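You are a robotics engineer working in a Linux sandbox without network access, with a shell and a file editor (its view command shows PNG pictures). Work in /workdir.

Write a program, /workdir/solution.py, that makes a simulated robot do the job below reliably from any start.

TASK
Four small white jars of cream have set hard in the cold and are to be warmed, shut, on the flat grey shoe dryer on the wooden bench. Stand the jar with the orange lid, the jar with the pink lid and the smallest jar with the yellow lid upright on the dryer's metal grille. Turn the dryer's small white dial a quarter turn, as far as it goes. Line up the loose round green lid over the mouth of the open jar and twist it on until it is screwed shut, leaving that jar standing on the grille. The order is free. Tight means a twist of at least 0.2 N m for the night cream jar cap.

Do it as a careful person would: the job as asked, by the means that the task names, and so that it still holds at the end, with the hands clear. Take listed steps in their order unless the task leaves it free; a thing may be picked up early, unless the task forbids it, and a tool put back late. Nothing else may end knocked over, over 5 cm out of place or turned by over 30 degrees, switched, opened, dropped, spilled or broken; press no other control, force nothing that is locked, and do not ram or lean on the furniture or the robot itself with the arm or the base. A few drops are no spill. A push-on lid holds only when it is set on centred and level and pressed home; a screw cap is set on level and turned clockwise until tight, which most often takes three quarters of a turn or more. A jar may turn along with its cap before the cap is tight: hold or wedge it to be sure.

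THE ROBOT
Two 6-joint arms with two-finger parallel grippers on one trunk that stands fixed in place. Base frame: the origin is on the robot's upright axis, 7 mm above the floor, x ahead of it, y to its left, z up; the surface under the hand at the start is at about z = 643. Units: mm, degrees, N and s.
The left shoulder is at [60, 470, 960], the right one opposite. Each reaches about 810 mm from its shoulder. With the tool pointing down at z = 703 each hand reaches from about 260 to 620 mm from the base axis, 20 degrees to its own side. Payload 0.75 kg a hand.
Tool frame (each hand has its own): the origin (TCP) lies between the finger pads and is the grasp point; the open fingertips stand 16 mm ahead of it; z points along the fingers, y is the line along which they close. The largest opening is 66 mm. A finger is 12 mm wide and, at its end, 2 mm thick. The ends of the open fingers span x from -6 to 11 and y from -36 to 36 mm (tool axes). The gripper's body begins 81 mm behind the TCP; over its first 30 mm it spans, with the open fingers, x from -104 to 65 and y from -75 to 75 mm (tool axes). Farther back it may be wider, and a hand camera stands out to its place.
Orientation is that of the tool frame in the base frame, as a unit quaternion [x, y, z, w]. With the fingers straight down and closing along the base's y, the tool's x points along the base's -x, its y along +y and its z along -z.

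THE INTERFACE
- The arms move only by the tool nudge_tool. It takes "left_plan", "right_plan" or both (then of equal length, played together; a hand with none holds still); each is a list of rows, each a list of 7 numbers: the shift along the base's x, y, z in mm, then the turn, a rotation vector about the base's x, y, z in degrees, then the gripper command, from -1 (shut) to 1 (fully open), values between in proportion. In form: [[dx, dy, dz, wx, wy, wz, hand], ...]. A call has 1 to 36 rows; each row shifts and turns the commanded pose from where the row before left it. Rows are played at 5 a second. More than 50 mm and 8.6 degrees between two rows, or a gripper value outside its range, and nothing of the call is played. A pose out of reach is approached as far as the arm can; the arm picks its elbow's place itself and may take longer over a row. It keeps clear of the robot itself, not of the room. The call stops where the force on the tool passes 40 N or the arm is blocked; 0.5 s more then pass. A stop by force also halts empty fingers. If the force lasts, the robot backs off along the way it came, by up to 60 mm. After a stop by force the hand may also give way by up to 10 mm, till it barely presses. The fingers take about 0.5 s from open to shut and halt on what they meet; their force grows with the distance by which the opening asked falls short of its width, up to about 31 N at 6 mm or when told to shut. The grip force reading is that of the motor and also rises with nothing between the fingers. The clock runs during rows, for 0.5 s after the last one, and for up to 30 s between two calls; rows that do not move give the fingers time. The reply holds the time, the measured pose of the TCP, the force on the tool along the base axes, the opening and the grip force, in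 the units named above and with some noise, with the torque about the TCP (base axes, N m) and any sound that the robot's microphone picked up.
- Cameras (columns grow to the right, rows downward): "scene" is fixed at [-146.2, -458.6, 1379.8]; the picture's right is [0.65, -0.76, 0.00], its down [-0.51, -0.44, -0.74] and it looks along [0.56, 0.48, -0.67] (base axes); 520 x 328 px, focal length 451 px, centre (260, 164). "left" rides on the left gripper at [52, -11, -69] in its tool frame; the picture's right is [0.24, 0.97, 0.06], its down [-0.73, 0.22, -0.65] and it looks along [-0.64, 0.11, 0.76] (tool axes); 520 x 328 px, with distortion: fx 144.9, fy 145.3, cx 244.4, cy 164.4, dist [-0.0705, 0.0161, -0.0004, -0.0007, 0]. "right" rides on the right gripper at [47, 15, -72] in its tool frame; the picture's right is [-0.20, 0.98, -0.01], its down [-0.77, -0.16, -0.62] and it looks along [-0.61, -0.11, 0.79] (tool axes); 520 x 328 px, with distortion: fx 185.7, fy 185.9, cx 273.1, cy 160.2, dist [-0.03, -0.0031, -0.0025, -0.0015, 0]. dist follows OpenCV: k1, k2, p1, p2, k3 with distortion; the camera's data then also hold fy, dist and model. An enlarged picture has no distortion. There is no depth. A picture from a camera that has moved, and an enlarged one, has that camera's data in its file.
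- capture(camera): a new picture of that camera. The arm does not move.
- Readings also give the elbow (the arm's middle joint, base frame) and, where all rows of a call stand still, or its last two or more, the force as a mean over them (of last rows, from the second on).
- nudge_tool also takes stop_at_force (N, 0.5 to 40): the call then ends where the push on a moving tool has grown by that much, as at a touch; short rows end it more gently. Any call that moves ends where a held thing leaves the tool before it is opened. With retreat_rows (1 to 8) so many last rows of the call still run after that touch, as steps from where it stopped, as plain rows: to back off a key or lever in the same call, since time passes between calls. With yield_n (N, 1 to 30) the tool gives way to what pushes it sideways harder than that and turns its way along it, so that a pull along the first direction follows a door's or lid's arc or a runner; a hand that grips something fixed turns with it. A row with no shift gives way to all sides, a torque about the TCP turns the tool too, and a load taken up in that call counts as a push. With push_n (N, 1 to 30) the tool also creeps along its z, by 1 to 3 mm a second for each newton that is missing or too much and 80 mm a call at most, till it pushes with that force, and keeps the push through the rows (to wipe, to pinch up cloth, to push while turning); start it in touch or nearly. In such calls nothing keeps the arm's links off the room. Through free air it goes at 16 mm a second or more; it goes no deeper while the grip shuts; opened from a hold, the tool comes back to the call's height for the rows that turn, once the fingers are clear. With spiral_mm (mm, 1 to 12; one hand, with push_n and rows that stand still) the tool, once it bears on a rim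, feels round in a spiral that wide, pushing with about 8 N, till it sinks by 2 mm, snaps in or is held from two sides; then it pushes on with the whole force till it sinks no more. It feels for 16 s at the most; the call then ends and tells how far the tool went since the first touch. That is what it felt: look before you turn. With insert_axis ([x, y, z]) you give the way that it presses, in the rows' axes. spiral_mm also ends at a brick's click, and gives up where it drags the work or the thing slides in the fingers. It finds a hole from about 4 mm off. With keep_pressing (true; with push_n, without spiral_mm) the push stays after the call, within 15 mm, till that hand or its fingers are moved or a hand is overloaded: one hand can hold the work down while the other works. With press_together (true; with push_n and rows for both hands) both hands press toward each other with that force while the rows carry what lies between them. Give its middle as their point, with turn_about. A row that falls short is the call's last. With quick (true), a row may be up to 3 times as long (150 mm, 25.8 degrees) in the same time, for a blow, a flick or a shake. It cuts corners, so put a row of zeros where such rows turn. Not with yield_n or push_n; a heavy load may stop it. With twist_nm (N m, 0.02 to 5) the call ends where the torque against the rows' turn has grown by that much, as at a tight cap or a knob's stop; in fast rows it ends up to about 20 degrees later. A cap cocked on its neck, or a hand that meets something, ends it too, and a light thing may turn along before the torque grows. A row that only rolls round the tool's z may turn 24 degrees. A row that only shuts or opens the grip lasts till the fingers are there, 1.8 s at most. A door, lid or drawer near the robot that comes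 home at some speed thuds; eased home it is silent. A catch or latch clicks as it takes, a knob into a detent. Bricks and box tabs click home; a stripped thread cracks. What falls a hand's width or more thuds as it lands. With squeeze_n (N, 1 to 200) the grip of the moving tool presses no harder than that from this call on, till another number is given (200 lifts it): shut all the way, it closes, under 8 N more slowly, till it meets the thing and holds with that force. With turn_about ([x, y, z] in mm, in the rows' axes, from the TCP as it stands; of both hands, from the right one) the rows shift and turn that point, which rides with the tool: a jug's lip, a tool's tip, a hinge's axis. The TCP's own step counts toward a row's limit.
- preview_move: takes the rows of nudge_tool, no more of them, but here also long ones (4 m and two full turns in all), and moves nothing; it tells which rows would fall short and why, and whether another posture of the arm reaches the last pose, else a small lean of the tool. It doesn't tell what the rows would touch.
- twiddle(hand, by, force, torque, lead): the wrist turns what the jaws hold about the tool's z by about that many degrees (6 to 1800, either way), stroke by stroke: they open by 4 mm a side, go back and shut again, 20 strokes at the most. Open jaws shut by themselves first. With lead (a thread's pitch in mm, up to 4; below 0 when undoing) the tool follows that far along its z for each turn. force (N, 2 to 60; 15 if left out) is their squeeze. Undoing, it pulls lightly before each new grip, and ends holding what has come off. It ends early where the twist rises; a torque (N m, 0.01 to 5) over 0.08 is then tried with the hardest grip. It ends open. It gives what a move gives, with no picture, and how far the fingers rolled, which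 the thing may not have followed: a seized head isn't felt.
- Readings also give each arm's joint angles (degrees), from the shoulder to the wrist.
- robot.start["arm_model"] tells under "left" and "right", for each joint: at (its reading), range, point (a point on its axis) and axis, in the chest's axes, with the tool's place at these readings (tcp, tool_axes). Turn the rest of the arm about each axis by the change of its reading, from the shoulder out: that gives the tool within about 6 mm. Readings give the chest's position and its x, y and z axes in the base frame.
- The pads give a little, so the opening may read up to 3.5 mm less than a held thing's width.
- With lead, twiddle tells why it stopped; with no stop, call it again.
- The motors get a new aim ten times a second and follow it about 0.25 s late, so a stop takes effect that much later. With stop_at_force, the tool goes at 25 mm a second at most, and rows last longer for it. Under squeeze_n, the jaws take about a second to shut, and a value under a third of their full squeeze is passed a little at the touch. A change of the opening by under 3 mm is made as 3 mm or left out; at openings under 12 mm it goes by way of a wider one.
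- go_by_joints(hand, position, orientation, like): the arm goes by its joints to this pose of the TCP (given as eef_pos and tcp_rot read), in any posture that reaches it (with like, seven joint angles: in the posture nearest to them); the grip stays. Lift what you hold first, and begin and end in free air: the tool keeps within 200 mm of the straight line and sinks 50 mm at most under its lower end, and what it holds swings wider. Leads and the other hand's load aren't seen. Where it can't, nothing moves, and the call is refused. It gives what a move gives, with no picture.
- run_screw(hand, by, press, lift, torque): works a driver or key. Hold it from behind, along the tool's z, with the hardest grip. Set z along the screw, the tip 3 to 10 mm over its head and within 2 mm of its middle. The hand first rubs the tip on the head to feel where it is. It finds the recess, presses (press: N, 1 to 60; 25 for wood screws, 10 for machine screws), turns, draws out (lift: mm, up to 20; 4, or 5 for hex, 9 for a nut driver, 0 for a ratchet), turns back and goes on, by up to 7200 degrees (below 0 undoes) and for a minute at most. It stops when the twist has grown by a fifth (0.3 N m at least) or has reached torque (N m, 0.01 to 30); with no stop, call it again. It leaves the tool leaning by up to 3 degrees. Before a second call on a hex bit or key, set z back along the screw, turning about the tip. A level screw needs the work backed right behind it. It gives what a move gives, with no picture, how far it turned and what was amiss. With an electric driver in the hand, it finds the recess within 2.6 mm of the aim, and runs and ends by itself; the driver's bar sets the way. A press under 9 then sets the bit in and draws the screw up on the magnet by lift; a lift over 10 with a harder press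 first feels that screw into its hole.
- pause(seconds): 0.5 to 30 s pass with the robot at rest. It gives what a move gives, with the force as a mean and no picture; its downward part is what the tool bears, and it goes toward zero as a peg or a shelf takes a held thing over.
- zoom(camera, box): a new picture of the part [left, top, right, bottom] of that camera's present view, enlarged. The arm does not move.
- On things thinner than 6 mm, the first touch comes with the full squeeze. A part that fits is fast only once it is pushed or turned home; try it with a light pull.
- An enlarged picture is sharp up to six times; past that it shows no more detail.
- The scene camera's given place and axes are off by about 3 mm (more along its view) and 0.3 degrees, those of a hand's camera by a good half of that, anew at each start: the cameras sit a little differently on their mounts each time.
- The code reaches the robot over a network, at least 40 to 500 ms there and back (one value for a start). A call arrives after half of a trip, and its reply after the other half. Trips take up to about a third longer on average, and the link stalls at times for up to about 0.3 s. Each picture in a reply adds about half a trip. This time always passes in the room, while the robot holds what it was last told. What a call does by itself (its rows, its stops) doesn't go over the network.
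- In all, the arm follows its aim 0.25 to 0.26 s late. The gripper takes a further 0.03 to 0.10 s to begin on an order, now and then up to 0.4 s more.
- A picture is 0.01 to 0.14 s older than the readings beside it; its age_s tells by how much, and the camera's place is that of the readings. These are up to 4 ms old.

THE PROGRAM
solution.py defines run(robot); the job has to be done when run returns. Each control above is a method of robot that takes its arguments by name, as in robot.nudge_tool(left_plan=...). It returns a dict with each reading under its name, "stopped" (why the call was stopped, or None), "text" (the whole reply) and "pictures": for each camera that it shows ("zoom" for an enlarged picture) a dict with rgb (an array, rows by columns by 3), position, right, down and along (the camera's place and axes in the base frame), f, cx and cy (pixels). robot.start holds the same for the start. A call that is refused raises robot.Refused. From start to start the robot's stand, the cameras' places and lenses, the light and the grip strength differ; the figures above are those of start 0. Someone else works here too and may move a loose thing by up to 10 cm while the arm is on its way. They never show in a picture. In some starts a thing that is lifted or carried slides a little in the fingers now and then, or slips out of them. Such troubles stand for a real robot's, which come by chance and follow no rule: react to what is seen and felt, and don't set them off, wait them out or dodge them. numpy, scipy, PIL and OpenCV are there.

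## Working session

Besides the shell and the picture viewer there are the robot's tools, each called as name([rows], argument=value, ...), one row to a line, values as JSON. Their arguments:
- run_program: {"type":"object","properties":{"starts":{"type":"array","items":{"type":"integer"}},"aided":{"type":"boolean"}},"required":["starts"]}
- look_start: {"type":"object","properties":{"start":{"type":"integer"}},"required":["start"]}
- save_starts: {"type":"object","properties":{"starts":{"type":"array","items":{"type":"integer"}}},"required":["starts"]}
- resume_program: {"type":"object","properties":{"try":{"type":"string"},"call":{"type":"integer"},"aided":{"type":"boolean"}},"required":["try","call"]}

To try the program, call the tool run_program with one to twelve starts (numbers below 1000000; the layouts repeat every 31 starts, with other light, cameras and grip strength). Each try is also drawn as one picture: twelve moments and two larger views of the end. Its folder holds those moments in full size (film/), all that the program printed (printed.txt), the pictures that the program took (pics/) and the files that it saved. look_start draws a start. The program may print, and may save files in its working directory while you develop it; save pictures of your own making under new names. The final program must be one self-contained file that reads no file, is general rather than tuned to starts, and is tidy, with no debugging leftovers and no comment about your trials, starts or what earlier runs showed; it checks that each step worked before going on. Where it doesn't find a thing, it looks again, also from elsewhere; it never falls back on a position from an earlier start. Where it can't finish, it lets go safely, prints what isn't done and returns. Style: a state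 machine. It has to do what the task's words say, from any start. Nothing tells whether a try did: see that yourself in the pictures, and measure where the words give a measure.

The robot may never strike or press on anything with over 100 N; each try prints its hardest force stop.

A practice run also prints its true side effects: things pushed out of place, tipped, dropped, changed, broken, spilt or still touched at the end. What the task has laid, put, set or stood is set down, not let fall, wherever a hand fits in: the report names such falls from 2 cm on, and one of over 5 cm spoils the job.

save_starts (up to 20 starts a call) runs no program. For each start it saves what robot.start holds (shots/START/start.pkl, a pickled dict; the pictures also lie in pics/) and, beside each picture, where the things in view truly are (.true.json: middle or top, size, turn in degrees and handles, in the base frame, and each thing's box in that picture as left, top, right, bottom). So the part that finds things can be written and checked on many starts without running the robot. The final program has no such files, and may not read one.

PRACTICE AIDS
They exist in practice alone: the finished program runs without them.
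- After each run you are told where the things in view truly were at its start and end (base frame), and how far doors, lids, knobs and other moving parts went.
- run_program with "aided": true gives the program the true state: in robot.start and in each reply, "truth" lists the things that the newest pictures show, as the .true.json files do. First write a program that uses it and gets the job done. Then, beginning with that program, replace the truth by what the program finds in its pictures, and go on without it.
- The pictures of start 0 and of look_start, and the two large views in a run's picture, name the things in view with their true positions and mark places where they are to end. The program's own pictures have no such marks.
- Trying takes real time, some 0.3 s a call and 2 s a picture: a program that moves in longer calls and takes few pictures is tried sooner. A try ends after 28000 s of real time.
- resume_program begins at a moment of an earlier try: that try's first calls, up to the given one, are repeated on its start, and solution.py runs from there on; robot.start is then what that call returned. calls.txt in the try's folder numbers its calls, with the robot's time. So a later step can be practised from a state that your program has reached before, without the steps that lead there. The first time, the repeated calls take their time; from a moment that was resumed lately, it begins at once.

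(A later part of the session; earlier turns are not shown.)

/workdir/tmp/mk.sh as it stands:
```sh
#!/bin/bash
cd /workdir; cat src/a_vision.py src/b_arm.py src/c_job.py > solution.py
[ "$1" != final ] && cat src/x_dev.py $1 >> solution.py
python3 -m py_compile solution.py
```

run_program(starts=[200,201,202,203,204,205,206,207,208,209,210,211])

```text
start 200: the program ran to its end; ended at 296 s after 241 calls; force stops 0; side effects: none; picture: runs/046_start200/film.png
truly, at the start (base frame, mm): chest rub jar middle [366.0, -383.0, 674.0], turned -173.0 degrees; shoe dryer grille top [450.0, -81.0, 698.0], turned -84.0 degrees; lip balm jar middle [477.0, -388.0, 663.0], turned -171.0 degrees; face cream jar middle [317.0, 100.0, 673.0], turned -175.0 degrees; shoe dryer dial middle [361.0, -277.0, 748.0], turned to 0.0 degrees (shut 0.0, open 90.0); night cream jar middle [346.0, -12.0, 725.0], turned -174.0 degrees; face cream jar cap middle [317.0, 100.0, 695.0], turned -175.0 degrees; shoe polisher switch middle [411.0, -558.0, 738.0], slid to -0.0 (shut 0.0, open 12.0); chest rub jar cap middle [366.0, -383.0, 697.0], turned -173.0 degrees; night cream jar cap middle [365.0, -181.0, 704.0], turned -174.0 degrees; lip balm jar cap middle [477.0, -388.0, 675.0], turned -171.0 degrees; shoe polisher middle [499.0, -649.0, 748.0], turned -84.0 degrees; shoe dryer middle [454.0, -115.0, 693.0], turned -84.0 degrees; shoe dryer plug middle [703.0, -334.0, 848.0], turned -84.0 degrees; polisher brush middle [507.0, -723.0, 783.0], turned to 0.0 degrees (shut 0.0, open 360.0); shoe dryer cord middle [676.0, -321.0, 704.0]
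truly, at the end (base frame, mm): chest rub jar middle [432.0, -143.0, 724.0], turned 150.0 degrees; lip balm jar middle [355.0, -191.0, 713.0], turned -108.0 degrees; face cream jar middle [452.0, 21.0, 723.0], turned -149.0 degrees; shoe dryer dial middle [361.0, -277.0, 748.0], turned to 90.0 degrees (shut 0.0, open 90.0); night cream jar middle [345.0, -9.0, 725.0], turned 66.0 degrees; lip balm jar cap middle [355.0, -191.0, 725.0], turned -108.0 degrees; night cream jar cap middle [345.0, -9.0, 750.0], turned -103.0 degrees; face cream jar cap middle [452.0, 21.0, 745.0], turned -149.0 degrees
truly, parts that move: shoe dryer dial turns from 0 (shut) to 90 (open) degrees: 0 at the start, 0 to 90 on the way, 90 at the end; shoe polisher switch slides from 0 (shut) to 12 (open) mm: -0 at the start, -0 to -0 on the way, -0 at the end; polisher brush turns from 0 (shut) to 360 (open) degrees: 0 at the start, 0 to 0 on the way, 0 at the end
the lid takes a twist of 0.30 N m
the dial stands at 90 degrees

start 201: the program ran to its end; ended at 335 s after 236 calls; force stops 1, the hardest at 40 N; side effects: none; picture: runs/046_start201/film.png
truly, at the start (base frame, mm): chest rub jar middle [423.0, -624.0, 678.0], turned -171.0 degrees; shoe dryer grille top [581.0, -349.0, 702.0], turned -96.0 degrees; lip balm jar middle [536.0, -636.0, 667.0], turned 170.0 degrees; face cream jar middle [485.0, -144.0, 677.0], turned 166.0 degrees; shoe dryer dial middle [453.0, -521.0, 752.0], turned to 0.0 degrees (shut 0.0, open 90.0); night cream jar middle [495.0, -259.0, 729.0], turned 174.0 degrees; night cream jar cap middle [478.0, -429.0, 708.0], turned 174.0 degrees; chest rub jar cap middle [423.0, -624.0, 701.0], turned -171.0 degrees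; face cream jar cap middle [485.0, -144.0, 699.0], turned 166.0 degrees; shoe dryer middle [578.0, -383.0, 697.0], turned -96.0 degrees; lip balm jar cap middle [536.0, -636.0, 679.0], turned 170.0 degrees; shoe polisher switch middle [442.0, -807.0, 742.0], slid to -0.0 (shut 0.0, open 12.0)
truly, at the end (base frame, mm): chest rub jar middle [549.0, -406.0, 728.0], turned 130.0 degrees; shoe dryer grille top [581.0, -349.0, 702.0], turned -96.0 degrees; lip balm jar middle [583.0, -308.0, 717.0], turned -114.0 degrees; face cream jar middle [475.0, -357.0, 727.0], turned -85.0 degrees; shoe dryer dial middle [453.0, -521.0, 752.0], turned to 90.0 degrees (shut 0.0, open 90.0); night cream jar middle [496.0, -247.0, 729.0], turned 39.0 degrees; face cream jar cap middle [475.0, -357.0, 749.0], turned -85.0 degrees; chest rub jar cap middle [549.0, -406.0, 751.0], turned 130.0 degrees; night cream jar cap middle [496.0, -247.0, 754.0], turned -130.0 degrees; lip balm jar cap middle [583.0, -308.0, 729.0], turned -114.0 degrees; shoe dryer middle [578.0, -383.0, 697.0], turned -96.0 degrees; shoe polisher switch middle [442.0, -807.0, 742.0], slid to -0.0 (shut 0.0, open 12.0)
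truly, parts that move: shoe dryer dial turns from 0 (shut) to 90 (open) degrees: 0 at the start, 0 to 90 on the way, 90 at the end; shoe polisher switch slides from 0 (shut) to 12 (open) mm: -0 at the start, -0 to -0 on the way, -0 at the end
SURVEY: stopped in row 3 (left hand): the force on the tool passed its limit at 40 N (the readings are from after the stop); the commanded pose is now the measured one
the lid takes a twist of 0.30 N m
the dial stands at 90 degrees

start 202: the program ran to its end; ended at 572 s after 350 calls; force stops 1, the hardest at 40 N; side effects: none; picture: runs/046_start202/film.png
truly, at the start (base frame, mm): chest rub jar middle [278.0, -695.0, 685.0], turned 138.0 degrees; shoe dryer grille top [598.0, -598.0, 710.0], turned -139.0 degrees; lip balm jar middle [350.0, -776.0, 674.0], turned 149.0 degrees; face cream jar middle [672.0, -392.0, 684.0], turned 119.0 degrees; shoe dryer dial middle [386.0, -637.0, 759.0], turned to 0.0 degrees (shut 0.0, open 90.0); night cream jar middle [596.0, -474.0, 737.0], turned 131.0 degrees; night cream jar cap middle [468.0, -586.0, 716.0], turned 131.0 degrees; chest rub jar cap middle [278.0, -695.0, 708.0], turned 138.0 degrees; shoe dryer middle [572.0, -621.0, 705.0], turned -139.0 degrees; face cream jar cap middle [672.0, -392.0, 706.0], turned 119.0 degrees; lip balm jar cap middle [350.0, -776.0, 686.0], turned 149.0 degrees
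truly, at the end (base frame, mm): chest rub jar middle [538.0, -618.0, 735.0], turned 121.0 degrees; shoe dryer grille top [598.0, -598.0, 710.0], turned -139.0 degrees; lip balm jar middle [453.0, -585.0, 724.0], turned -152.0 degrees; face cream jar middle [652.0, -569.0, 734.0], turned 93.0 degrees; shoe dryer dial middle [386.0, -637.0, 759.0], turned to 90.0 degrees (shut 0.0, open 90.0); night cream jar middle [590.0, -472.0, 737.0], turned -62.0 degrees; lip balm jar cap middle [453.0, -585.0, 736.0], turned -152.0 degrees; chest rub jar cap middle [538.0, -618.0, 758.0], turned 121.0 degrees; shoe polisher switch middle [184.0, -838.0, 750.0], slid to -0.0 (shut 0.0, open 12.0); night cream jar cap middle [590.0, -472.0, 761.0], turned 154.0 degrees; shoe dryer middle [572.0, -621.0, 705.0], turned -139.0 degrees; shoe polisher middle [159.0, -962.0, 760.0], turned -139.0 degrees; face cream jar cap middle [652.0, -569.0, 756.0], turned 93.0 degrees
truly, parts that move: shoe dryer dial turns from 0 (shut) to 90 (open) degrees: 0 at the start, 0 to 90 on the way, 90 at the end; polisher brush turns from 0 (shut) to 360 (open) degrees: 0 at the start, 0 to 0 on the way, 0 at the end; shoe polisher switch slides from 0 (shut) to 12 (open) mm: -0 at the start, -0 to -0 on the way, -0 at the end
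a stroke ends early: stopped in row 5 (right hand): the force on the tool passed its limit at 40 N (the readings are from after the stop); the commanded pose is now the measured one
the lid takes a twist of 0.25 N m
the dial stands at 90 degrees

start 203: the program ran to its end; ended at 539 s after 340 calls; force stops 0; side effects: none; picture: runs/046_start203/film.png
truly, at the start (base frame, mm): chest rub jar middle [446.0, -604.0, 677.0], turned 170.0 degrees; shoe dryer grille top [570.0, -291.0, 701.0], turned -87.0 degrees; lip balm jar middle [577.0, -592.0, 666.0], turned -175.0 degrees; face cream jar middle [459.0, -104.0, 676.0], turned -180.0 degrees; shoe dryer dial middle [468.0, -481.0, 751.0], turned to 0.0 degrees (shut 0.0, open 90.0); night cream jar middle [472.0, -215.0, 728.0], turned -177.0 degrees; face cream jar cap middle [459.0, -104.0, 698.0], turned -180.0 degrees; night cream jar cap middle [479.0, -385.0, 708.0], turned -177.0 degrees; chest rub jar cap middle [446.0, -604.0, 700.0], turned 170.0 degrees; shoe dryer middle [572.0, -326.0, 696.0], turned -87.0 degrees; lip balm jar cap middle [577.0, -592.0, 678.0], turned -175.0 degrees
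truly, at the end (base frame, mm): chest rub jar middle [549.0, -351.0, 727.0], turned -156.0 degrees; shoe dryer grille top [570.0, -291.0, 701.0], turned -88.0 degrees; lip balm jar middle [468.0, -314.0, 716.0], turned -140.0 degrees; face cream jar middle [564.0, -252.0, 726.0], turned -69.0 degrees; shoe dryer dial middle [468.0, -481.0, 751.0], turned to 90.0 degrees (shut 0.0, open 90.0); night cream jar middle [474.0, -206.0, 728.0], turned 61.0 degrees; lip balm jar cap middle [468.0, -314.0, 728.0], turned -140.0 degrees; night cream jar cap middle [474.0, -206.0, 753.0], turned -81.0 degrees; chest rub jar cap middle [549.0, -351.0, 750.0], turned -156.0 degrees; face cream jar cap middle [564.0, -252.0, 748.0], turned -69.0 degrees; shoe dryer middle [572.0, -326.0, 696.0], turned -88.0 degrees
truly, parts that move: shoe dryer dial turns from 0 (shut) to 90 (open) degrees: 0 at the start, 0 to 90 on the way, 90 at the end; shoe polisher switch slides from 0 (shut) to 12 (open) mm: -0 at the start, -0 to -0 on the way, -0 at the end; polisher brush turns from 0 (shut) to 360 (open) degrees: 0 at the start, 0 to 0 on the way, 0 at the end
the lid takes a twist of 0.31 N m
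TAKE_JAR: the jar with the yellow lid is not where it seemed to be
TAKE_JAR: the jar with the yellow lid is not where it seemed to be
the dial stands at 90 degrees
TAKE_JAR: the jar with the yellow lid is not to be seen
TAKE_LYING_JAR: the jar with the yellow lid does not lie where it seemed to

start 204: the program ran to its end; ended at 293 s after 220 calls; force stops 0; side effects: none; picture: runs/046_start204/film.png
truly, at the start (base frame, mm): chest rub jar middle [276.0, -464.0, 672.0], turned 176.0 degrees; shoe dryer grille top [416.0, -168.0, 696.0], turned -95.0 degrees; lip balm jar middle [372.0, -477.0, 661.0], turned -178.0 degrees; face cream jar middle [315.0, 39.0, 671.0], turned 175.0 degrees; shoe dryer dial middle [292.0, -343.0, 746.0], turned to 0.0 degrees (shut 0.0, open 90.0); night cream jar middle [328.0, -80.0, 723.0], turned 175.0 degrees; face cream jar cap middle [315.0, 39.0, 693.0], turned 175.0 degrees; lip balm jar cap middle [372.0, -477.0, 673.0], turned -178.0 degrees; shoe dryer plug middle [616.0, -465.0, 846.0], turned -95.0 degrees; chest rub jar cap middle [276.0, -464.0, 695.0], turned 176.0 degrees; night cream jar cap middle [314.0, -250.0, 703.0], turned 175.0 degrees; shoe dryer cord middle [593.0, -447.0, 702.0]; shoe polisher switch middle [287.0, -629.0, 736.0], slid to -0.0 (shut 0.0, open 12.0); shoe dryer middle [413.0, -203.0, 691.0], turned -95.0 degrees; shoe polisher middle [355.0, -735.0, 746.0], turned -95.0 degrees; rubber duck middle [545.0, 7.0, 684.0], turned -179.0 degrees
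truly, at the end (base frame, mm): chest rub jar middle [384.0, -226.0, 722.0], turned -141.0 degrees; shoe dryer grille top [416.0, -168.0, 696.0], turned -95.0 degrees; lip balm jar middle [486.0, -215.0, 711.0], turned -147.0 degrees; face cream jar middle [437.0, -106.0, 721.0], turned 126.0 degrees; shoe dryer dial middle [292.0, -343.0, 746.0], turned to 90.0 degrees (shut 0.0, open 90.0); night cream jar middle [327.0, -76.0, 723.0], turned 49.0 degrees; night cream jar cap middle [327.0, -76.0, 748.0], turned -104.0 degrees; chest rub jar cap middle [384.0, -226.0, 745.0], turned -141.0 degrees
truly, parts that move: shoe dryer dial turns from 0 (shut) to 90 (open) degrees: 0 at the start, 0 to 90 on the way, 90 at the end; shoe polisher switch slides from 0 (shut) to 12 (open) mm: -0 at the start, -0 to -0 on the way, -0 at the end
the lid takes a twist of 0.33 N m
the dial stands at 90 degrees

start 205: the program ran to its end; ended at 297 s after 230 calls; force stops 0; side effects: none; picture: runs/046_start205/film.png
truly, at the start (base frame, mm): chest rub jar middle [441.0, -565.0, 679.0], turned -173.0 degrees; shoe dryer grille top [600.0, -266.0, 703.0], turned -96.0 degrees; lip balm jar middle [544.0, -568.0, 668.0], turned 157.0 degrees; face cream jar middle [513.0, -64.0, 678.0], turned 179.0 degrees; shoe dryer dial middle [472.0, -439.0, 753.0], turned to 0.0 degrees (shut 0.0, open 90.0); night cream jar middle [514.0, -177.0, 730.0], turned 174.0 degrees; face cream jar cap middle [513.0, -64.0, 700.0], turned 179.0 degrees; chest rub jar cap middle [441.0, -565.0, 702.0], turned -173.0 degrees; night cream jar cap middle [497.0, -346.0, 709.0], turned 174.0 degrees; lip balm jar cap middle [544.0, -568.0, 680.0], turned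 157.0 degrees
truly, at the end (base frame, mm): chest rub jar middle [570.0, -323.0, 729.0], turned -145.0 degrees; lip balm jar middle [495.0, -274.0, 718.0], turned -178.0 degrees; face cream jar middle [599.0, -225.0, 728.0], turned 151.0 degrees; shoe dryer dial middle [472.0, -439.0, 753.0], turned to 90.0 degrees (shut 0.0, open 90.0); night cream jar middle [512.0, -167.0, 730.0], turned 57.0 degrees; lip balm jar cap middle [495.0, -274.0, 730.0], turned -178.0 degrees; chest rub jar cap middle [570.0, -323.0, 752.0], turned -145.0 degrees; night cream jar cap middle [512.0, -167.0, 755.0], turned -102.0 degrees
truly, parts that move: shoe dryer dial turns from 0 (shut) to 90 (open) degrees: 0 at the start, 0 to 90 on the way, 90 at the end; polisher brush turns from 0 (shut) to 360 (open) degrees: -0 at the start, -0 to -0 on the way, -0 at the end
the lid takes a twist of 0.32 N m
the dial stands at 90 degrees

start 206: the program ran to its end; ended at 414 s after 254 calls; force stops 0; side effects: none; picture: runs/046_start206/film.png
truly, at the start (base frame, mm): chest rub jar middle [445.0, -526.0, 677.0], turned 176.0 degrees; shoe dryer grille top [560.0, -238.0, 701.0], turned -89.0 degrees; lip balm jar middle [554.0, -544.0, 666.0], turned -175.0 degrees; face cream jar middle [448.0, -41.0, 676.0], turned -179.0 degrees; shoe dryer dial middle [453.0, -425.0, 751.0], turned to 0.0 degrees (shut 0.0, open 90.0); night cream jar middle [464.0, -160.0, 728.0], turned -179.0 degrees; face cream jar cap middle [448.0, -41.0, 698.0], turned -179.0 degrees; night cream jar cap middle [467.0, -330.0, 707.0], turned -179.0 degrees; polisher brush middle [557.0, -882.0, 786.0], turned to 0.0 degrees (shut 0.0, open 360.0); shoe polisher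 middle [555.0, -808.0, 751.0], turned -89.0 degrees; shoe dryer middle [561.0, -273.0, 696.0], turned -89.0 degrees; chest rub jar cap middle [445.0, -526.0, 700.0], turned 176.0 degrees
truly, at the end (base frame, mm): chest rub jar middle [538.0, -296.0, 727.0], turned -96.0 degrees; shoe dryer grille top [560.0, -238.0, 701.0], turned -89.0 degrees; lip balm jar middle [456.0, -258.0, 716.0], turned -148.0 degrees; face cream jar middle [555.0, -198.0, 726.0], turned 98.0 degrees; shoe dryer dial middle [453.0, -425.0, 751.0], turned to 90.0 degrees (shut 0.0, open 90.0); night cream jar middle [468.0, -154.0, 728.0], turned -2.0 degrees; lip balm jar cap middle [456.0, -258.0, 728.0], turned -148.0 degrees; chest rub jar cap middle [538.0, -296.0, 750.0], turned -96.0 degrees; night cream jar cap middle [468.0, -154.0, 753.0], turned -134.0 degrees; face cream jar cap middle [555.0, -198.0, 748.0], turned 98.0 degrees; shoe dryer middle [561.0, -273.0, 696.0], turned -89.0 degrees
truly, parts that move: shoe dryer dial turns from 0 (shut) to 90 (open) degrees: 0 at the start, 0 to 90 on the way, 90 at the end; polisher brush turns from 0 (shut) to 360 (open) degrees: 0 at the start, 0 to 0 on the way, 0 at the end; shoe polisher switch slides from 0 (shut) to 12 (open) mm: -0 at the start, -0 to -0 on the way, -0 at the end
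the lid takes a twist of 0.33 N m
the dial stands at 90 degrees

start 207: the program ran to its end; ended at 302 s after 244 calls; force stops 0; side effects: none; picture: runs/046_start207/film.png
truly, at the start (base frame, mm): chest rub jar middle [317.0, -428.0, 666.0], turned 173.0 degrees; shoe dryer grille top [469.0, -149.0, 690.0], turned -94.0 degrees; lip balm jar middle [426.0, -444.0, 655.0], turned 174.0 degrees; face cream jar middle [373.0, 48.0, 665.0], turned 178.0 degrees; shoe dryer dial middle [347.0, -326.0, 740.0], turned to 0.0 degrees (shut 0.0, open 90.0); night cream jar middle [380.0, -63.0, 717.0], turned 176.0 degrees; chest rub jar cap middle [317.0, -428.0, 689.0], turned 173.0 degrees; night cream jar cap middle [368.0, -233.0, 696.0], turned 176.0 degrees; face cream jar cap middle [373.0, 48.0, 687.0], turned 178.0 degrees; lip balm jar cap middle [426.0, -444.0, 667.0], turned 174.0 degrees; shoe polisher switch middle [347.0, -612.0, 730.0], slid to -0.0 (shut 0.0, open 12.0); shoe dryer middle [467.0, -184.0, 685.0], turned -94.0 degrees; shoe dryer plug middle [674.0, -443.0, 840.0], turned -94.0 degrees; shoe polisher middle [417.0, -717.0, 740.0], turned -94.0 degrees; shoe dryer cord middle [650.0, -426.0, 696.0]; rubber duck middle [646.0, 26.0, 678.0], turned -174.0 degrees
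truly, at the end (base frame, mm): chest rub jar middle [480.0, -208.0, 716.0], turned 85.0 degrees; shoe dryer grille top [469.0, -149.0, 690.0], turned -94.0 degrees; lip balm jar middle [381.0, -183.0, 705.0], turned -148.0 degrees; face cream jar middle [491.0, -52.0, 715.0], turned -126.0 degrees; shoe dryer dial middle [347.0, -326.0, 740.0], turned to 90.0 degrees (shut 0.0, open 90.0); night cream jar middle [374.0, -54.0, 717.0], turned 54.0 degrees; shoe polisher switch middle [347.0, -612.0, 730.0], slid to -0.0 (shut 0.0, open 12.0); shoe polisher middle [417.0, -717.0, 740.0], turned -94.0 degrees; polisher brush middle [412.0, -791.0, 775.0], turned to 0.0 degrees (shut 0.0, open 360.0); shoe dryer plug middle [674.0, -443.0, 840.0], turned -94.0 degrees; lip balm jar cap middle [381.0, -183.0, 717.0], turned -148.0 degrees; chest rub jar cap middle [480.0, -208.0, 739.0], turned 85.0 degrees; night cream jar cap middle [374.0, -54.0, 742.0], turned -104.0 degrees
truly, parts that move: shoe dryer dial turns from 0 (shut) to 90 (open) degrees: 0 at the start, 0 to 90 on the way, 90 at the end; shoe polisher switch slides from 0 (shut) to 12 (open) mm: -0 at the start, -0 to -0 on the way, -0 at the end; polisher brush turns from 0 (shut) to 360 (open) degrees: 0 at the start, 0 to 0 on the way, 0 at the end
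the lid takes a twist of 0.31 N m
the dial stands at 90 degrees

start 208: the program ran to its end; ended at 295 s after 224 calls; force stops 0; side effects: none; picture: runs/046_start208/film.png
truly, at the start (base frame, mm): chest rub jar middle [275.0, -734.0, 682.0], turned 128.0 degrees; shoe dryer grille top [580.0, -590.0, 707.0], turned -131.0 degrees; lip balm jar middle [366.0, -797.0, 671.0], turned 125.0 degrees; face cream jar middle [623.0, -374.0, 681.0], turned 136.0 degrees; shoe dryer dial middle [376.0, -659.0, 756.0], turned to 0.0 degrees (shut 0.0, open 90.0); night cream jar middle [560.0, -467.0, 734.0], turned 139.0 degrees; night cream jar cap middle [449.0, -596.0, 713.0], turned 139.0 degrees; chest rub jar cap middle [275.0, -734.0, 705.0], turned 128.0 degrees; shoe dryer middle [557.0, -617.0, 702.0], turned -131.0 degrees; face cream jar cap middle [623.0, -374.0, 703.0], turned 136.0 degrees; lip balm jar cap middle [366.0, -797.0, 683.0], turned 125.0 degrees
truly, at the end (base frame, mm): chest rub jar middle [522.0, -621.0, 732.0], turned 161.0 degrees; shoe dryer grille top [580.0, -590.0, 707.0], turned -131.0 degrees; lip balm jar middle [602.0, -555.0, 721.0], turned 154.0 degrees; face cream jar middle [488.0, -535.0, 731.0], turned -113.0 degrees; shoe dryer dial middle [376.0, -659.0, 756.0], turned to 90.0 degrees (shut 0.0, open 90.0); night cream jar middle [569.0, -462.0, 734.0], turned 16.0 degrees; face cream jar cap middle [488.0, -535.0, 753.0], turned -113.0 degrees; chest rub jar cap middle [522.0, -621.0, 755.0], turned 161.0 degrees; night cream jar cap middle [569.0, -462.0, 759.0], turned -116.0 degrees; shoe polisher switch middle [204.0, -887.0, 747.0], slid to -0.0 (shut 0.0, open 12.0); shoe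 dryer middle [557.0, -616.0, 702.0], turned -131.0 degrees; lip balm jar cap middle [602.0, -555.0, 733.0], turned 154.0 degrees
truly, parts that move: shoe dryer dial turns from 0 (shut) to 90 (open) degrees: 0 at the start, 0 to 90 on the way, 90 at the end; shoe polisher switch slides from 0 (shut) to 12 (open) mm: -0 at the start, -0 to -0 on the way, -0 at the end
the lid takes a twist of 0.32 N m
the dial stands at 90 degrees

start 209: the program ran to its end; ended at 379 s after 233 calls; force stops 0; side effects: none; picture: runs/046_start209/film.png
truly, at the start (base frame, mm): chest rub jar middle [272.0, -605.0, 683.0], turned 131.0 degrees; shoe dryer grille top [569.0, -458.0, 707.0], turned -130.0 degrees; lip balm jar middle [353.0, -688.0, 672.0], turned 131.0 degrees; face cream jar middle [603.0, -232.0, 682.0], turned 139.0 degrees; shoe dryer dial middle [366.0, -530.0, 757.0], turned to 0.0 degrees (shut 0.0, open 90.0); night cream jar middle [547.0, -336.0, 734.0], turned 140.0 degrees; night cream jar cap middle [438.0, -467.0, 713.0], turned 140.0 degrees; chest rub jar cap middle [272.0, -605.0, 706.0], turned 131.0 degrees; shoe dryer middle [546.0, -485.0, 702.0], turned -130.0 degrees; face cream jar cap middle [603.0, -232.0, 704.0], turned 139.0 degrees; lip balm jar cap middle [353.0, -688.0, 684.0], turned 131.0 degrees
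truly, at the end (base frame, mm): chest rub jar middle [513.0, -487.0, 733.0], turned 171.0 degrees; shoe dryer grille top [569.0, -458.0, 707.0], turned -130.0 degrees; lip balm jar middle [590.0, -552.0, 722.0], turned 158.0 degrees; face cream jar middle [620.0, -420.0, 732.0], turned 110.0 degrees; shoe dryer dial middle [366.0, -530.0, 757.0], turned to 90.0 degrees (shut 0.0, open 90.0); night cream jar middle [548.0, -330.0, 734.0], turned 15.0 degrees; chest rub jar cap middle [513.0, -487.0, 756.0], turned 171.0 degrees; night cream jar cap middle [548.0, -330.0, 759.0], turned -138.0 degrees; shoe dryer middle [546.0, -485.0, 702.0], turned -130.0 degrees; shoe polisher switch middle [197.0, -760.0, 747.0], slid to -0.0 (shut 0.0, open 12.0); lip balm jar cap middle [590.0, -552.0, 734.0], turned 158.0 degrees; face cream jar cap middle [620.0, -420.0, 754.0], turned 110.0 degrees; shoe dryer plug middle [561.0, -816.0, 857.0], turned -130.0 degrees
truly, parts that move: shoe dryer dial turns from 0 (shut) to 90 (open) degrees: 0 at the start, 0 to 90 on the way, 90 at the end; shoe polisher switch slides from 0 (shut) to 12 (open) mm: -0 at the start, -0 to -0 on the way, -0 at the end; polisher brush turns from 0 (shut) to 360 (open) degrees: 0 at the start, 0 to 0 on the way, 0 at the end
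the lid takes a twist of 0.30 N m
the dial stands at 89 degrees

start 210: the program ran to its end; ended at 941 s after 643 calls; force stops 0; side effects: cap of jar on the floor; picture: runs/046_start210/film.png
truly, at the start (base frame, mm): chest rub jar middle [332.0, -359.0, 666.0], turned -162.0 degrees; shoe dryer grille top [448.0, -55.0, 690.0], turned -86.0 degrees; lip balm jar middle [468.0, -350.0, 655.0], turned 165.0 degrees; face cream jar middle [318.0, 130.0, 665.0], turned -177.0 degrees; shoe dryer dial middle [351.0, -247.0, 740.0], turned to 0.0 degrees (shut 0.0, open 90.0); night cream jar middle [347.0, 18.0, 718.0], turned -176.0 degrees; face cream jar cap middle [318.0, 130.0, 687.0], turned -177.0 degrees; chest rub jar cap middle [332.0, -359.0, 689.0], turned -162.0 degrees; night cream jar cap middle [360.0, -151.0, 697.0], turned -176.0 degrees; rubber duck middle [588.0, 141.0, 678.0], turned -176.0 degrees; shoe dryer middle [450.0, -90.0, 685.0], turned -86.0 degrees; lip balm jar cap middle [468.0, -350.0, 667.0], turned 165.0 degrees; shoe dryer plug middle [690.0, -318.0, 840.0], turned -86.0 degrees; shoe polisher switch middle [390.0, -530.0, 730.0], slid to -0.0 (shut 0.0, open 12.0); shoe polisher middle [474.0, -624.0, 740.0], turned -86.0 degrees; shoe dryer cord middle [665.0, -304.0, 697.0]
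truly, at the end (base frame, mm): chest rub jar middle [427.0, -115.0, 716.0], turned 180.0 degrees; shoe dryer grille top [448.0, -55.0, 690.0], turned -86.0 degrees; lip balm jar middle [350.0, -161.0, 705.0], turned -144.0 degrees; face cream jar middle [435.0, 44.0, 715.0], turned -131.0 degrees; shoe dryer dial middle [351.0, -247.0, 740.0], turned to 90.0 degrees (shut 0.0, open 90.0); night cream jar middle [338.0, 15.0, 718.0], turned 170.0 degrees; shoe polisher switch middle [390.0, -530.0, 730.0], slid to -0.0 (shut 0.0, open 12.0); shoe polisher middle [474.0, -624.0, 740.0], turned -86.0 degrees; polisher brush middle [479.0, -699.0, 775.0], turned to -0.0 degrees (shut 0.0, open 360.0); lip balm jar cap middle [350.0, -161.0, 717.0], turned -144.0 degrees; face cream jar cap middle [435.0, 44.0, 737.0], turned -131.0 degrees
truly, parts that move: shoe dryer dial turns from 0 (shut) to 90 (open) degrees: 0 at the start, 0 to 90 on the way, 90 at the end; shoe polisher switch slides from 0 (shut) to 12 (open) mm: -0 at the start, -0 to -0 on the way, -0 at the end; polisher brush turns from 0 (shut) to 360 (open) degrees: -0 at the start, -0 to -0 on the way, -0 at the end
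SET_LID: stopped in row 3 (right hand): the held thing left the tool; the commanded pose is now the measured one
RECOVER: the green lid has slipped out
TAKE_LID_OFF: the fingers have not got the green lid
the dial stands at 89 degrees
BRING_NEAR: the open jar is not where it seemed to be
BRING_NEAR: the green lid is not to be seen
BRING_NEAR: the green lid is not to be seen
BRING_NEAR: the green lid is not to be seen
Not done: screw the green lid on tight
Not done: stand the jar with the green lid on the grille

start 211: the program ran to its end; ended at 396 s after 245 calls; force stops 0; side effects: none; picture: runs/046_start211/film.png
truly, at the start (base frame, mm): chest rub jar middle [336.0, -448.0, 675.0], turned -175.0 degrees; shoe dryer grille top [462.0, -135.0, 699.0], turned -88.0 degrees; lip balm jar middle [462.0, -436.0, 664.0], turned -165.0 degrees; face cream jar middle [333.0, 56.0, 674.0], turned 178.0 degrees; shoe dryer dial middle [357.0, -323.0, 749.0], turned to 0.0 degrees (shut 0.0, open 90.0); night cream jar middle [365.0, -58.0, 726.0], turned -178.0 degrees; chest rub jar cap middle [336.0, -448.0, 698.0], turned -175.0 degrees; night cream jar cap middle [369.0, -228.0, 706.0], turned -178.0 degrees; face cream jar cap middle [333.0, 56.0, 696.0], turned 178.0 degrees; lip balm jar cap middle [462.0, -436.0, 676.0], turned -165.0 degrees; shoe dryer middle [463.0, -170.0, 694.0], turned -88.0 degrees; shoe polisher middle [462.0, -705.0, 749.0], turned -88.0 degrees; shoe dryer plug middle [692.0, -409.0, 849.0], turned -88.0 degrees; shoe dryer cord middle [667.0, -394.0, 705.0]; polisher brush middle [464.0, -780.0, 784.0], turned to 0.0 degrees (shut 0.0, open 360.0)
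truly, at the end (base frame, mm): chest rub jar middle [436.0, -197.0, 725.0], turned -144.0 degrees; shoe dryer grille top [461.0, -135.0, 699.0], turned -89.0 degrees; lip balm jar middle [539.0, -213.0, 714.0], turned -141.0 degrees; face cream jar middle [475.0, -39.0, 724.0], turned -126.0 degrees; shoe dryer dial middle [356.0, -323.0, 749.0], turned to 90.0 degrees (shut 0.0, open 90.0); night cream jar middle [360.0, -46.0, 726.0], turned 65.0 degrees; chest rub jar cap middle [436.0, -197.0, 748.0], turned -144.0 degrees; shoe polisher switch middle [382.0, -608.0, 739.0], slid to -0.0 (shut 0.0, open 12.0); night cream jar cap middle [360.0, -46.0, 751.0], turned -107.0 degrees; shoe dryer middle [462.0, -170.0, 694.0], turned -89.0 degrees; lip balm jar cap middle [539.0, -213.0, 726.0], turned -141.0 degrees; shoe polisher middle [462.0, -705.0, 749.0], turned -88.0 degrees; shoe dryer plug middle [692.0, -409.0, 849.0], turned -88.0 degrees
truly, parts that move: shoe dryer dial turns from 0 (shut) to 90 (open) degrees: 0 at the start, 0 to 90 on the way, 90 at the end; polisher brush turns from 0 (shut) to 360 (open) degrees: 0 at the start, 0 to 0 on the way, 0 at the end; shoe polisher switch slides from 0 (shut) to 12 (open) mm: -0 at the start, -0 to -0 on the way, -0 at the end
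the lid takes a twist of 0.33 N m
the dial stands at 89 degrees
```

```bash
cd /workdir; cp solution.py tmp/final_046.py; bash tmp/mk.sh; head -12 runs/046_start201/calls.txt | cut -c1-200; grep -n "left the tool" runs/046_start210/calls.txt | cut -c1-200; ls runs/046_start210/pics | sed -n '1,60p' | grep png | tr '\n' ' '
```

```text
1 0.2 s capture
2 1.6 s nudge_tool
3 1.8 s capture
4 3.9 s nudge_tool
5 5.5 s nudge_tool
6 7.0 s nudge_tool
7 7.9 s nudge_tool
8 9.7 s nudge_tool
9 10.6 s nudge_tool
10 10.9 s zoom
11 11.3 s zoom
12 13.9 s nudge_tool
000_left.png 000_right.png 000_scene.png 001_scene.png 011_zoom.png 012_zoom.png 021_zoom.png 022_right.png 034_zoom.png 036_left.png 039_left.png 040_zoom.png 044_zoom.png 050_left.png 051_zoom.png 056_zoom.png 071_left.png 086_zoom.png 099_right.png 100_zoom.png 104_zoom.png 110_zoom.png 112_zoom.png 116_right.png 117_zoom.png 118_zoom.png 130_right.png 131_zoom.png 133_right.png 134_zoom.png 
```

run_program(starts=[201,202,203,210], aided=true)

```text
start 201: the program ran to its end; ended at 337 s after 237 calls; force stops 1, the hardest at 40 N; side effects: none; picture: runs/047_start201/film.png
truly, at the start (base frame, mm): chest rub jar middle [423.0, -624.0, 678.0], turned -171.0 degrees; shoe dryer grille top [581.0, -349.0, 702.0], turned -96.0 degrees; lip balm jar middle [536.0, -636.0, 667.0], turned 170.0 degrees; face cream jar middle [485.0, -144.0, 677.0], turned 166.0 degrees; shoe dryer dial middle [453.0, -521.0, 752.0], turned to 0.0 degrees (shut 0.0, open 90.0); night cream jar middle [495.0, -259.0, 729.0], turned 174.0 degrees; night cream jar cap middle [478.0, -429.0, 708.0], turned 174.0 degrees; chest rub jar cap middle [423.0, -624.0, 701.0], turned -171.0 degrees; face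 cream jar cap middle [485.0, -144.0, 699.0], turned 166.0 degrees; shoe dryer middle [578.0, -383.0, 697.0], turned -96.0 degrees; lip balm jar cap middle [536.0, -636.0, 679.0], turned 170.0 degrees; shoe polisher switch middle [442.0, -807.0, 742.0], slid to -0.0 (shut 0.0, open 12.0)
truly, at the end (base frame, mm): chest rub jar middle [549.0, -405.0, 728.0], turned -100.0 degrees; shoe dryer grille top [581.0, -349.0, 702.0], turned -96.0 degrees; lip balm jar middle [579.0, -308.0, 717.0], turned -114.0 degrees; face cream jar middle [476.0, -357.0, 727.0], turned 101.0 degrees; shoe dryer dial middle [453.0, -521.0, 752.0], turned to 90.0 degrees (shut 0.0, open 90.0); night cream jar middle [494.0, -255.0, 729.0], turned 40.0 degrees; face cream jar cap middle [476.0, -357.0, 749.0], turned 101.0 degrees; chest rub jar cap middle [549.0, -405.0, 751.0], turned -100.0 degrees; night cream jar cap middle [494.0, -255.0, 754.0], turned -139.0 degrees; lip balm jar cap middle [579.0, -308.0, 729.0], turned -114.0 degrees; shoe dryer middle [578.0, -383.0, 697.0], turned -96.0 degrees; shoe polisher switch middle [442.0, -807.0, 742.0], slid to -0.0 (shut 0.0, open 12.0)
truly, parts that move: shoe dryer dial turns from 0 (shut) to 90 (open) degrees: 0 at the start, 0 to 90 on the way, 90 at the end; shoe polisher switch slides from 0 (shut) to 12 (open) mm: -0 at the start, -0 to -0 on the way, -0 at the end
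SURVEY: stopped in row 3 (left hand): the force on the tool passed its limit at 40 N (the readings are from after the stop); the commanded pose is now the measured one
the lid takes a twist of 0.30 N m
the dial stands at 90 degrees

start 202: the program ran to its end; ended at 525 s after 318 calls; force stops 2, the hardest at 40 N; side effects: none; picture: runs/047_start202/film.png
truly, at the start (base frame, mm): chest rub jar middle [278.0, -695.0, 685.0], turned 138.0 degrees; shoe dryer grille top [598.0, -598.0, 710.0], turned -139.0 degrees; lip balm jar middle [350.0, -776.0, 674.0], turned 149.0 degrees; face cream jar middle [672.0, -392.0, 684.0], turned 119.0 degrees; shoe dryer dial middle [386.0, -637.0, 759.0], turned to 0.0 degrees (shut 0.0, open 90.0); night cream jar middle [596.0, -474.0, 737.0], turned 131.0 degrees; night cream jar cap middle [468.0, -586.0, 716.0], turned 131.0 degrees; chest rub jar cap middle [278.0, -695.0, 708.0], turned 138.0 degrees; shoe dryer middle [572.0, -621.0, 705.0], turned -139.0 degrees; face cream jar cap middle [672.0, -392.0, 706.0], turned 119.0 degrees; lip balm jar cap middle [350.0, -776.0, 686.0], turned 149.0 degrees
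truly, at the end (base frame, mm): chest rub jar middle [539.0, -620.0, 735.0], turned 166.0 degrees; shoe dryer grille top [598.0, -598.0, 710.0], turned -139.0 degrees; lip balm jar middle [512.0, -531.0, 724.0], turned -153.0 degrees; face cream jar middle [652.0, -568.0, 734.0], turned 101.0 degrees; shoe dryer dial middle [386.0, -637.0, 759.0], turned to 90.0 degrees (shut 0.0, open 90.0); night cream jar middle [605.0, -471.0, 737.0], turned -22.0 degrees; lip balm jar cap middle [512.0, -531.0, 736.0], turned -153.0 degrees; chest rub jar cap middle [539.0, -620.0, 758.0], turned 166.0 degrees; shoe polisher switch middle [184.0, -838.0, 750.0], slid to -0.0 (shut 0.0, open 12.0); night cream jar cap middle [605.0, -471.0, 761.0], turned -179.0 degrees; shoe dryer middle [572.0, -621.0, 705.0], turned -139.0 degrees; shoe polisher middle [159.0, -962.0, 760.0], turned -139.0 degrees
truly, parts that move: shoe dryer dial turns from 0 (shut) to 90 (open) degrees: 0 at the start, 0 to 90 on the way, 90 at the end; polisher brush turns from 0 (shut) to 360 (open) degrees: 0 at the start, 0 to 0 on the way, 0 at the end; shoe polisher switch slides from 0 (shut) to 12 (open) mm: -0 at the start, -0 to -0 on the way, -0 at the end
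a stroke ends early: stopped in row 5 (right hand): the force on the tool passed its limit at 40 N (the readings are from after the stop); the commanded pose is now the measured one
a stroke ends early: stopped in row 5 (right hand): the force on the tool passed its limit at 40 N (the readings are from after the stop); the commanded pose is now the measured one
the lid takes a twist of 0.26 N m
the dial stands at 90 degrees

start 203: the program ran to its end; ended at 615 s after 381 calls; force stops 0; side effects: none; picture: runs/047_start203/film.png
truly, at the start (base frame, mm): chest rub jar middle [446.0, -604.0, 677.0], turned 170.0 degrees; shoe dryer grille top [570.0, -291.0, 701.0], turned -87.0 degrees; lip balm jar middle [577.0, -592.0, 666.0], turned -175.0 degrees; face cream jar middle [459.0, -104.0, 676.0], turned -180.0 degrees; shoe dryer dial middle [468.0, -481.0, 751.0], turned to 0.0 degrees (shut 0.0, open 90.0); night cream jar middle [472.0, -215.0, 728.0], turned -177.0 degrees; face cream jar cap middle [459.0, -104.0, 698.0], turned -180.0 degrees; night cream jar cap middle [479.0, -385.0, 708.0], turned -177.0 degrees; chest rub jar cap middle [446.0, -604.0, 700.0], turned 170.0 degrees; shoe dryer middle [572.0, -326.0, 696.0], turned -87.0 degrees; lip balm jar cap middle [577.0, -592.0, 678.0], turned -175.0 degrees
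truly, at the end (base frame, mm): chest rub jar middle [547.0, -352.0, 727.0], turned -157.0 degrees; shoe dryer grille top [570.0, -291.0, 701.0], turned -87.0 degrees; lip balm jar middle [464.0, -314.0, 716.0], turned -140.0 degrees; face cream jar middle [564.0, -248.0, 726.0], turned -68.0 degrees; shoe dryer dial middle [469.0, -481.0, 751.0], turned to 90.0 degrees (shut 0.0, open 90.0); night cream jar middle [472.0, -206.0, 728.0], turned 54.0 degrees; lip balm jar cap middle [464.0, -314.0, 728.0], turned -140.0 degrees; night cream jar cap middle [472.0, -206.0, 753.0], turned -81.0 degrees; chest rub jar cap middle [547.0, -352.0, 750.0], turned -157.0 degrees; face cream jar cap middle [564.0, -248.0, 748.0], turned -68.0 degrees; shoe dryer middle [572.0, -326.0, 696.0], turned -87.0 degrees
truly, parts that move: shoe dryer dial turns from 0 (shut) to 90 (open) degrees: 0 at the start, 0 to 90 on the way, 90 at the end; shoe polisher switch slides from 0 (shut) to 12 (open) mm: -0 at the start, -0 to -0 on the way, -0 at the end; polisher brush turns from 0 (shut) to 360 (open) degrees: 0 at the start, 0 to 0 on the way, 0 at the end
the lid takes a twist of 0.31 N m
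TAKE_JAR: the jar with the yellow lid is not where it seemed to be
TAKE_JAR: the jar with the yellow lid is not where it seemed to be
the dial stands at 90 degrees
TAKE_JAR: the jar with the yellow lid is not to be seen
TAKE_LYING_JAR: the jar with the yellow lid does not lie where it seemed to

start 210: the program ran to its end; ended at 474 s after 292 calls; force stops 0; side effects: none; picture: runs/047_start210/film.png
truly, at the start (base frame, mm): chest rub jar middle [332.0, -359.0, 666.0], turned -162.0 degrees; shoe dryer grille top [448.0, -55.0, 690.0], turned -86.0 degrees; lip balm jar middle [468.0, -350.0, 655.0], turned 165.0 degrees; face cream jar middle [318.0, 130.0, 665.0], turned -177.0 degrees; shoe dryer dial middle [351.0, -247.0, 740.0], turned to 0.0 degrees (shut 0.0, open 90.0); night cream jar middle [347.0, 18.0, 718.0], turned -176.0 degrees; face cream jar cap middle [318.0, 130.0, 687.0], turned -177.0 degrees; chest rub jar cap middle [332.0, -359.0, 689.0], turned -162.0 degrees; night cream jar cap middle [360.0, -151.0, 697.0], turned -176.0 degrees; rubber duck middle [588.0, 141.0, 678.0], turned -176.0 degrees; shoe dryer middle [450.0, -90.0, 685.0], turned -86.0 degrees; lip balm jar cap middle [468.0, -350.0, 667.0], turned 165.0 degrees; shoe dryer plug middle [690.0, -318.0, 840.0], turned -86.0 degrees; shoe polisher switch middle [390.0, -530.0, 730.0], slid to -0.0 (shut 0.0, open 12.0); shoe polisher middle [474.0, -624.0, 740.0], turned -86.0 degrees; shoe dryer cord middle [665.0, -304.0, 697.0]
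truly, at the end (base frame, mm): chest rub jar middle [429.0, -123.0, 716.0], turned 171.0 degrees; shoe dryer grille top [448.0, -55.0, 690.0], turned -86.0 degrees; lip balm jar middle [351.0, -171.0, 705.0], turned -135.0 degrees; face cream jar middle [436.0, 45.0, 715.0], turned -129.0 degrees; shoe dryer dial middle [351.0, -247.0, 740.0], turned to 90.0 degrees (shut 0.0, open 90.0); night cream jar middle [339.0, -3.0, 718.0], turned 64.0 degrees; shoe polisher switch middle [390.0, -530.0, 730.0], slid to -0.0 (shut 0.0, open 12.0); shoe polisher middle [474.0, -624.0, 740.0], turned -86.0 degrees; polisher brush middle [479.0, -699.0, 775.0], turned to -0.0 degrees (shut 0.0, open 360.0); night cream jar cap middle [339.0, -3.0, 742.0], turned -91.0 degrees; lip balm jar cap middle [351.0, -171.0, 717.0], turned -135.0 degrees; face cream jar cap middle [436.0, 45.0, 737.0], turned -129.0 degrees; chest rub jar cap middle [429.0, -123.0, 739.0], turned 171.0 degrees; shoe dryer plug middle [690.0, -318.0, 840.0], turned -86.0 degrees
truly, parts that move: shoe dryer dial turns from 0 (shut) to 90 (open) degrees: 0 at the start, 0 to 90 on the way, 90 at the end; shoe polisher switch slides from 0 (shut) to 12 (open) mm: -0 at the start, -0 to -0 on the way, -0 at the end; polisher brush turns from 0 (shut) to 360 (open) degrees: -0 at the start, -0 to -0 on the way, -0 at the end
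the lid takes a twist of 0.31 N m
the dial stands at 89 degrees
```

```bash
cd /workdir; ls; ls runs | tail -30; wc -l src/*.py; cat tmp/lg.sh; cat tmp/mk.sh
```

```text
__pycache__
pics
runs
shots
solution.py
src
src_bak1
src_bak2
start0
tmp
041_start129
042_start121
042_start13
042_start130
042_start131
042_start132
042_start133
042_start134
042_start135
042_start136
042_start137
042_start25
042_start30
045_start128
046_start200
046_start201
046_start202
046_start203
046_start204
046_start205
046_start206
046_start207
046_start208
046_start209
046_start210
046_start211
047_start201
047_start202
047_start203
047_start210
   649 src/a_vision.py
   348 src/b_arm.py
   931 src/c_job.py
   102 src/x_dev.py
  2030 total
#!/bin/bash
sed 's/\. / /g; s/\.\]/]/g; s/  */ /g; s/\[ /[/g; s/ \]/]/g' $(ls -d /workdir/runs/*_start$1 | tail -1)/log.txt | cut -c1-190
#!/bin/bash
cd /workdir; cat src/a_vision.py src/b_arm.py src/c_job.py > solution.py
[ "$1" != final ] && cat src/x_dev.py $1 >> solution.py
python3 -m py_compile solution.py
```

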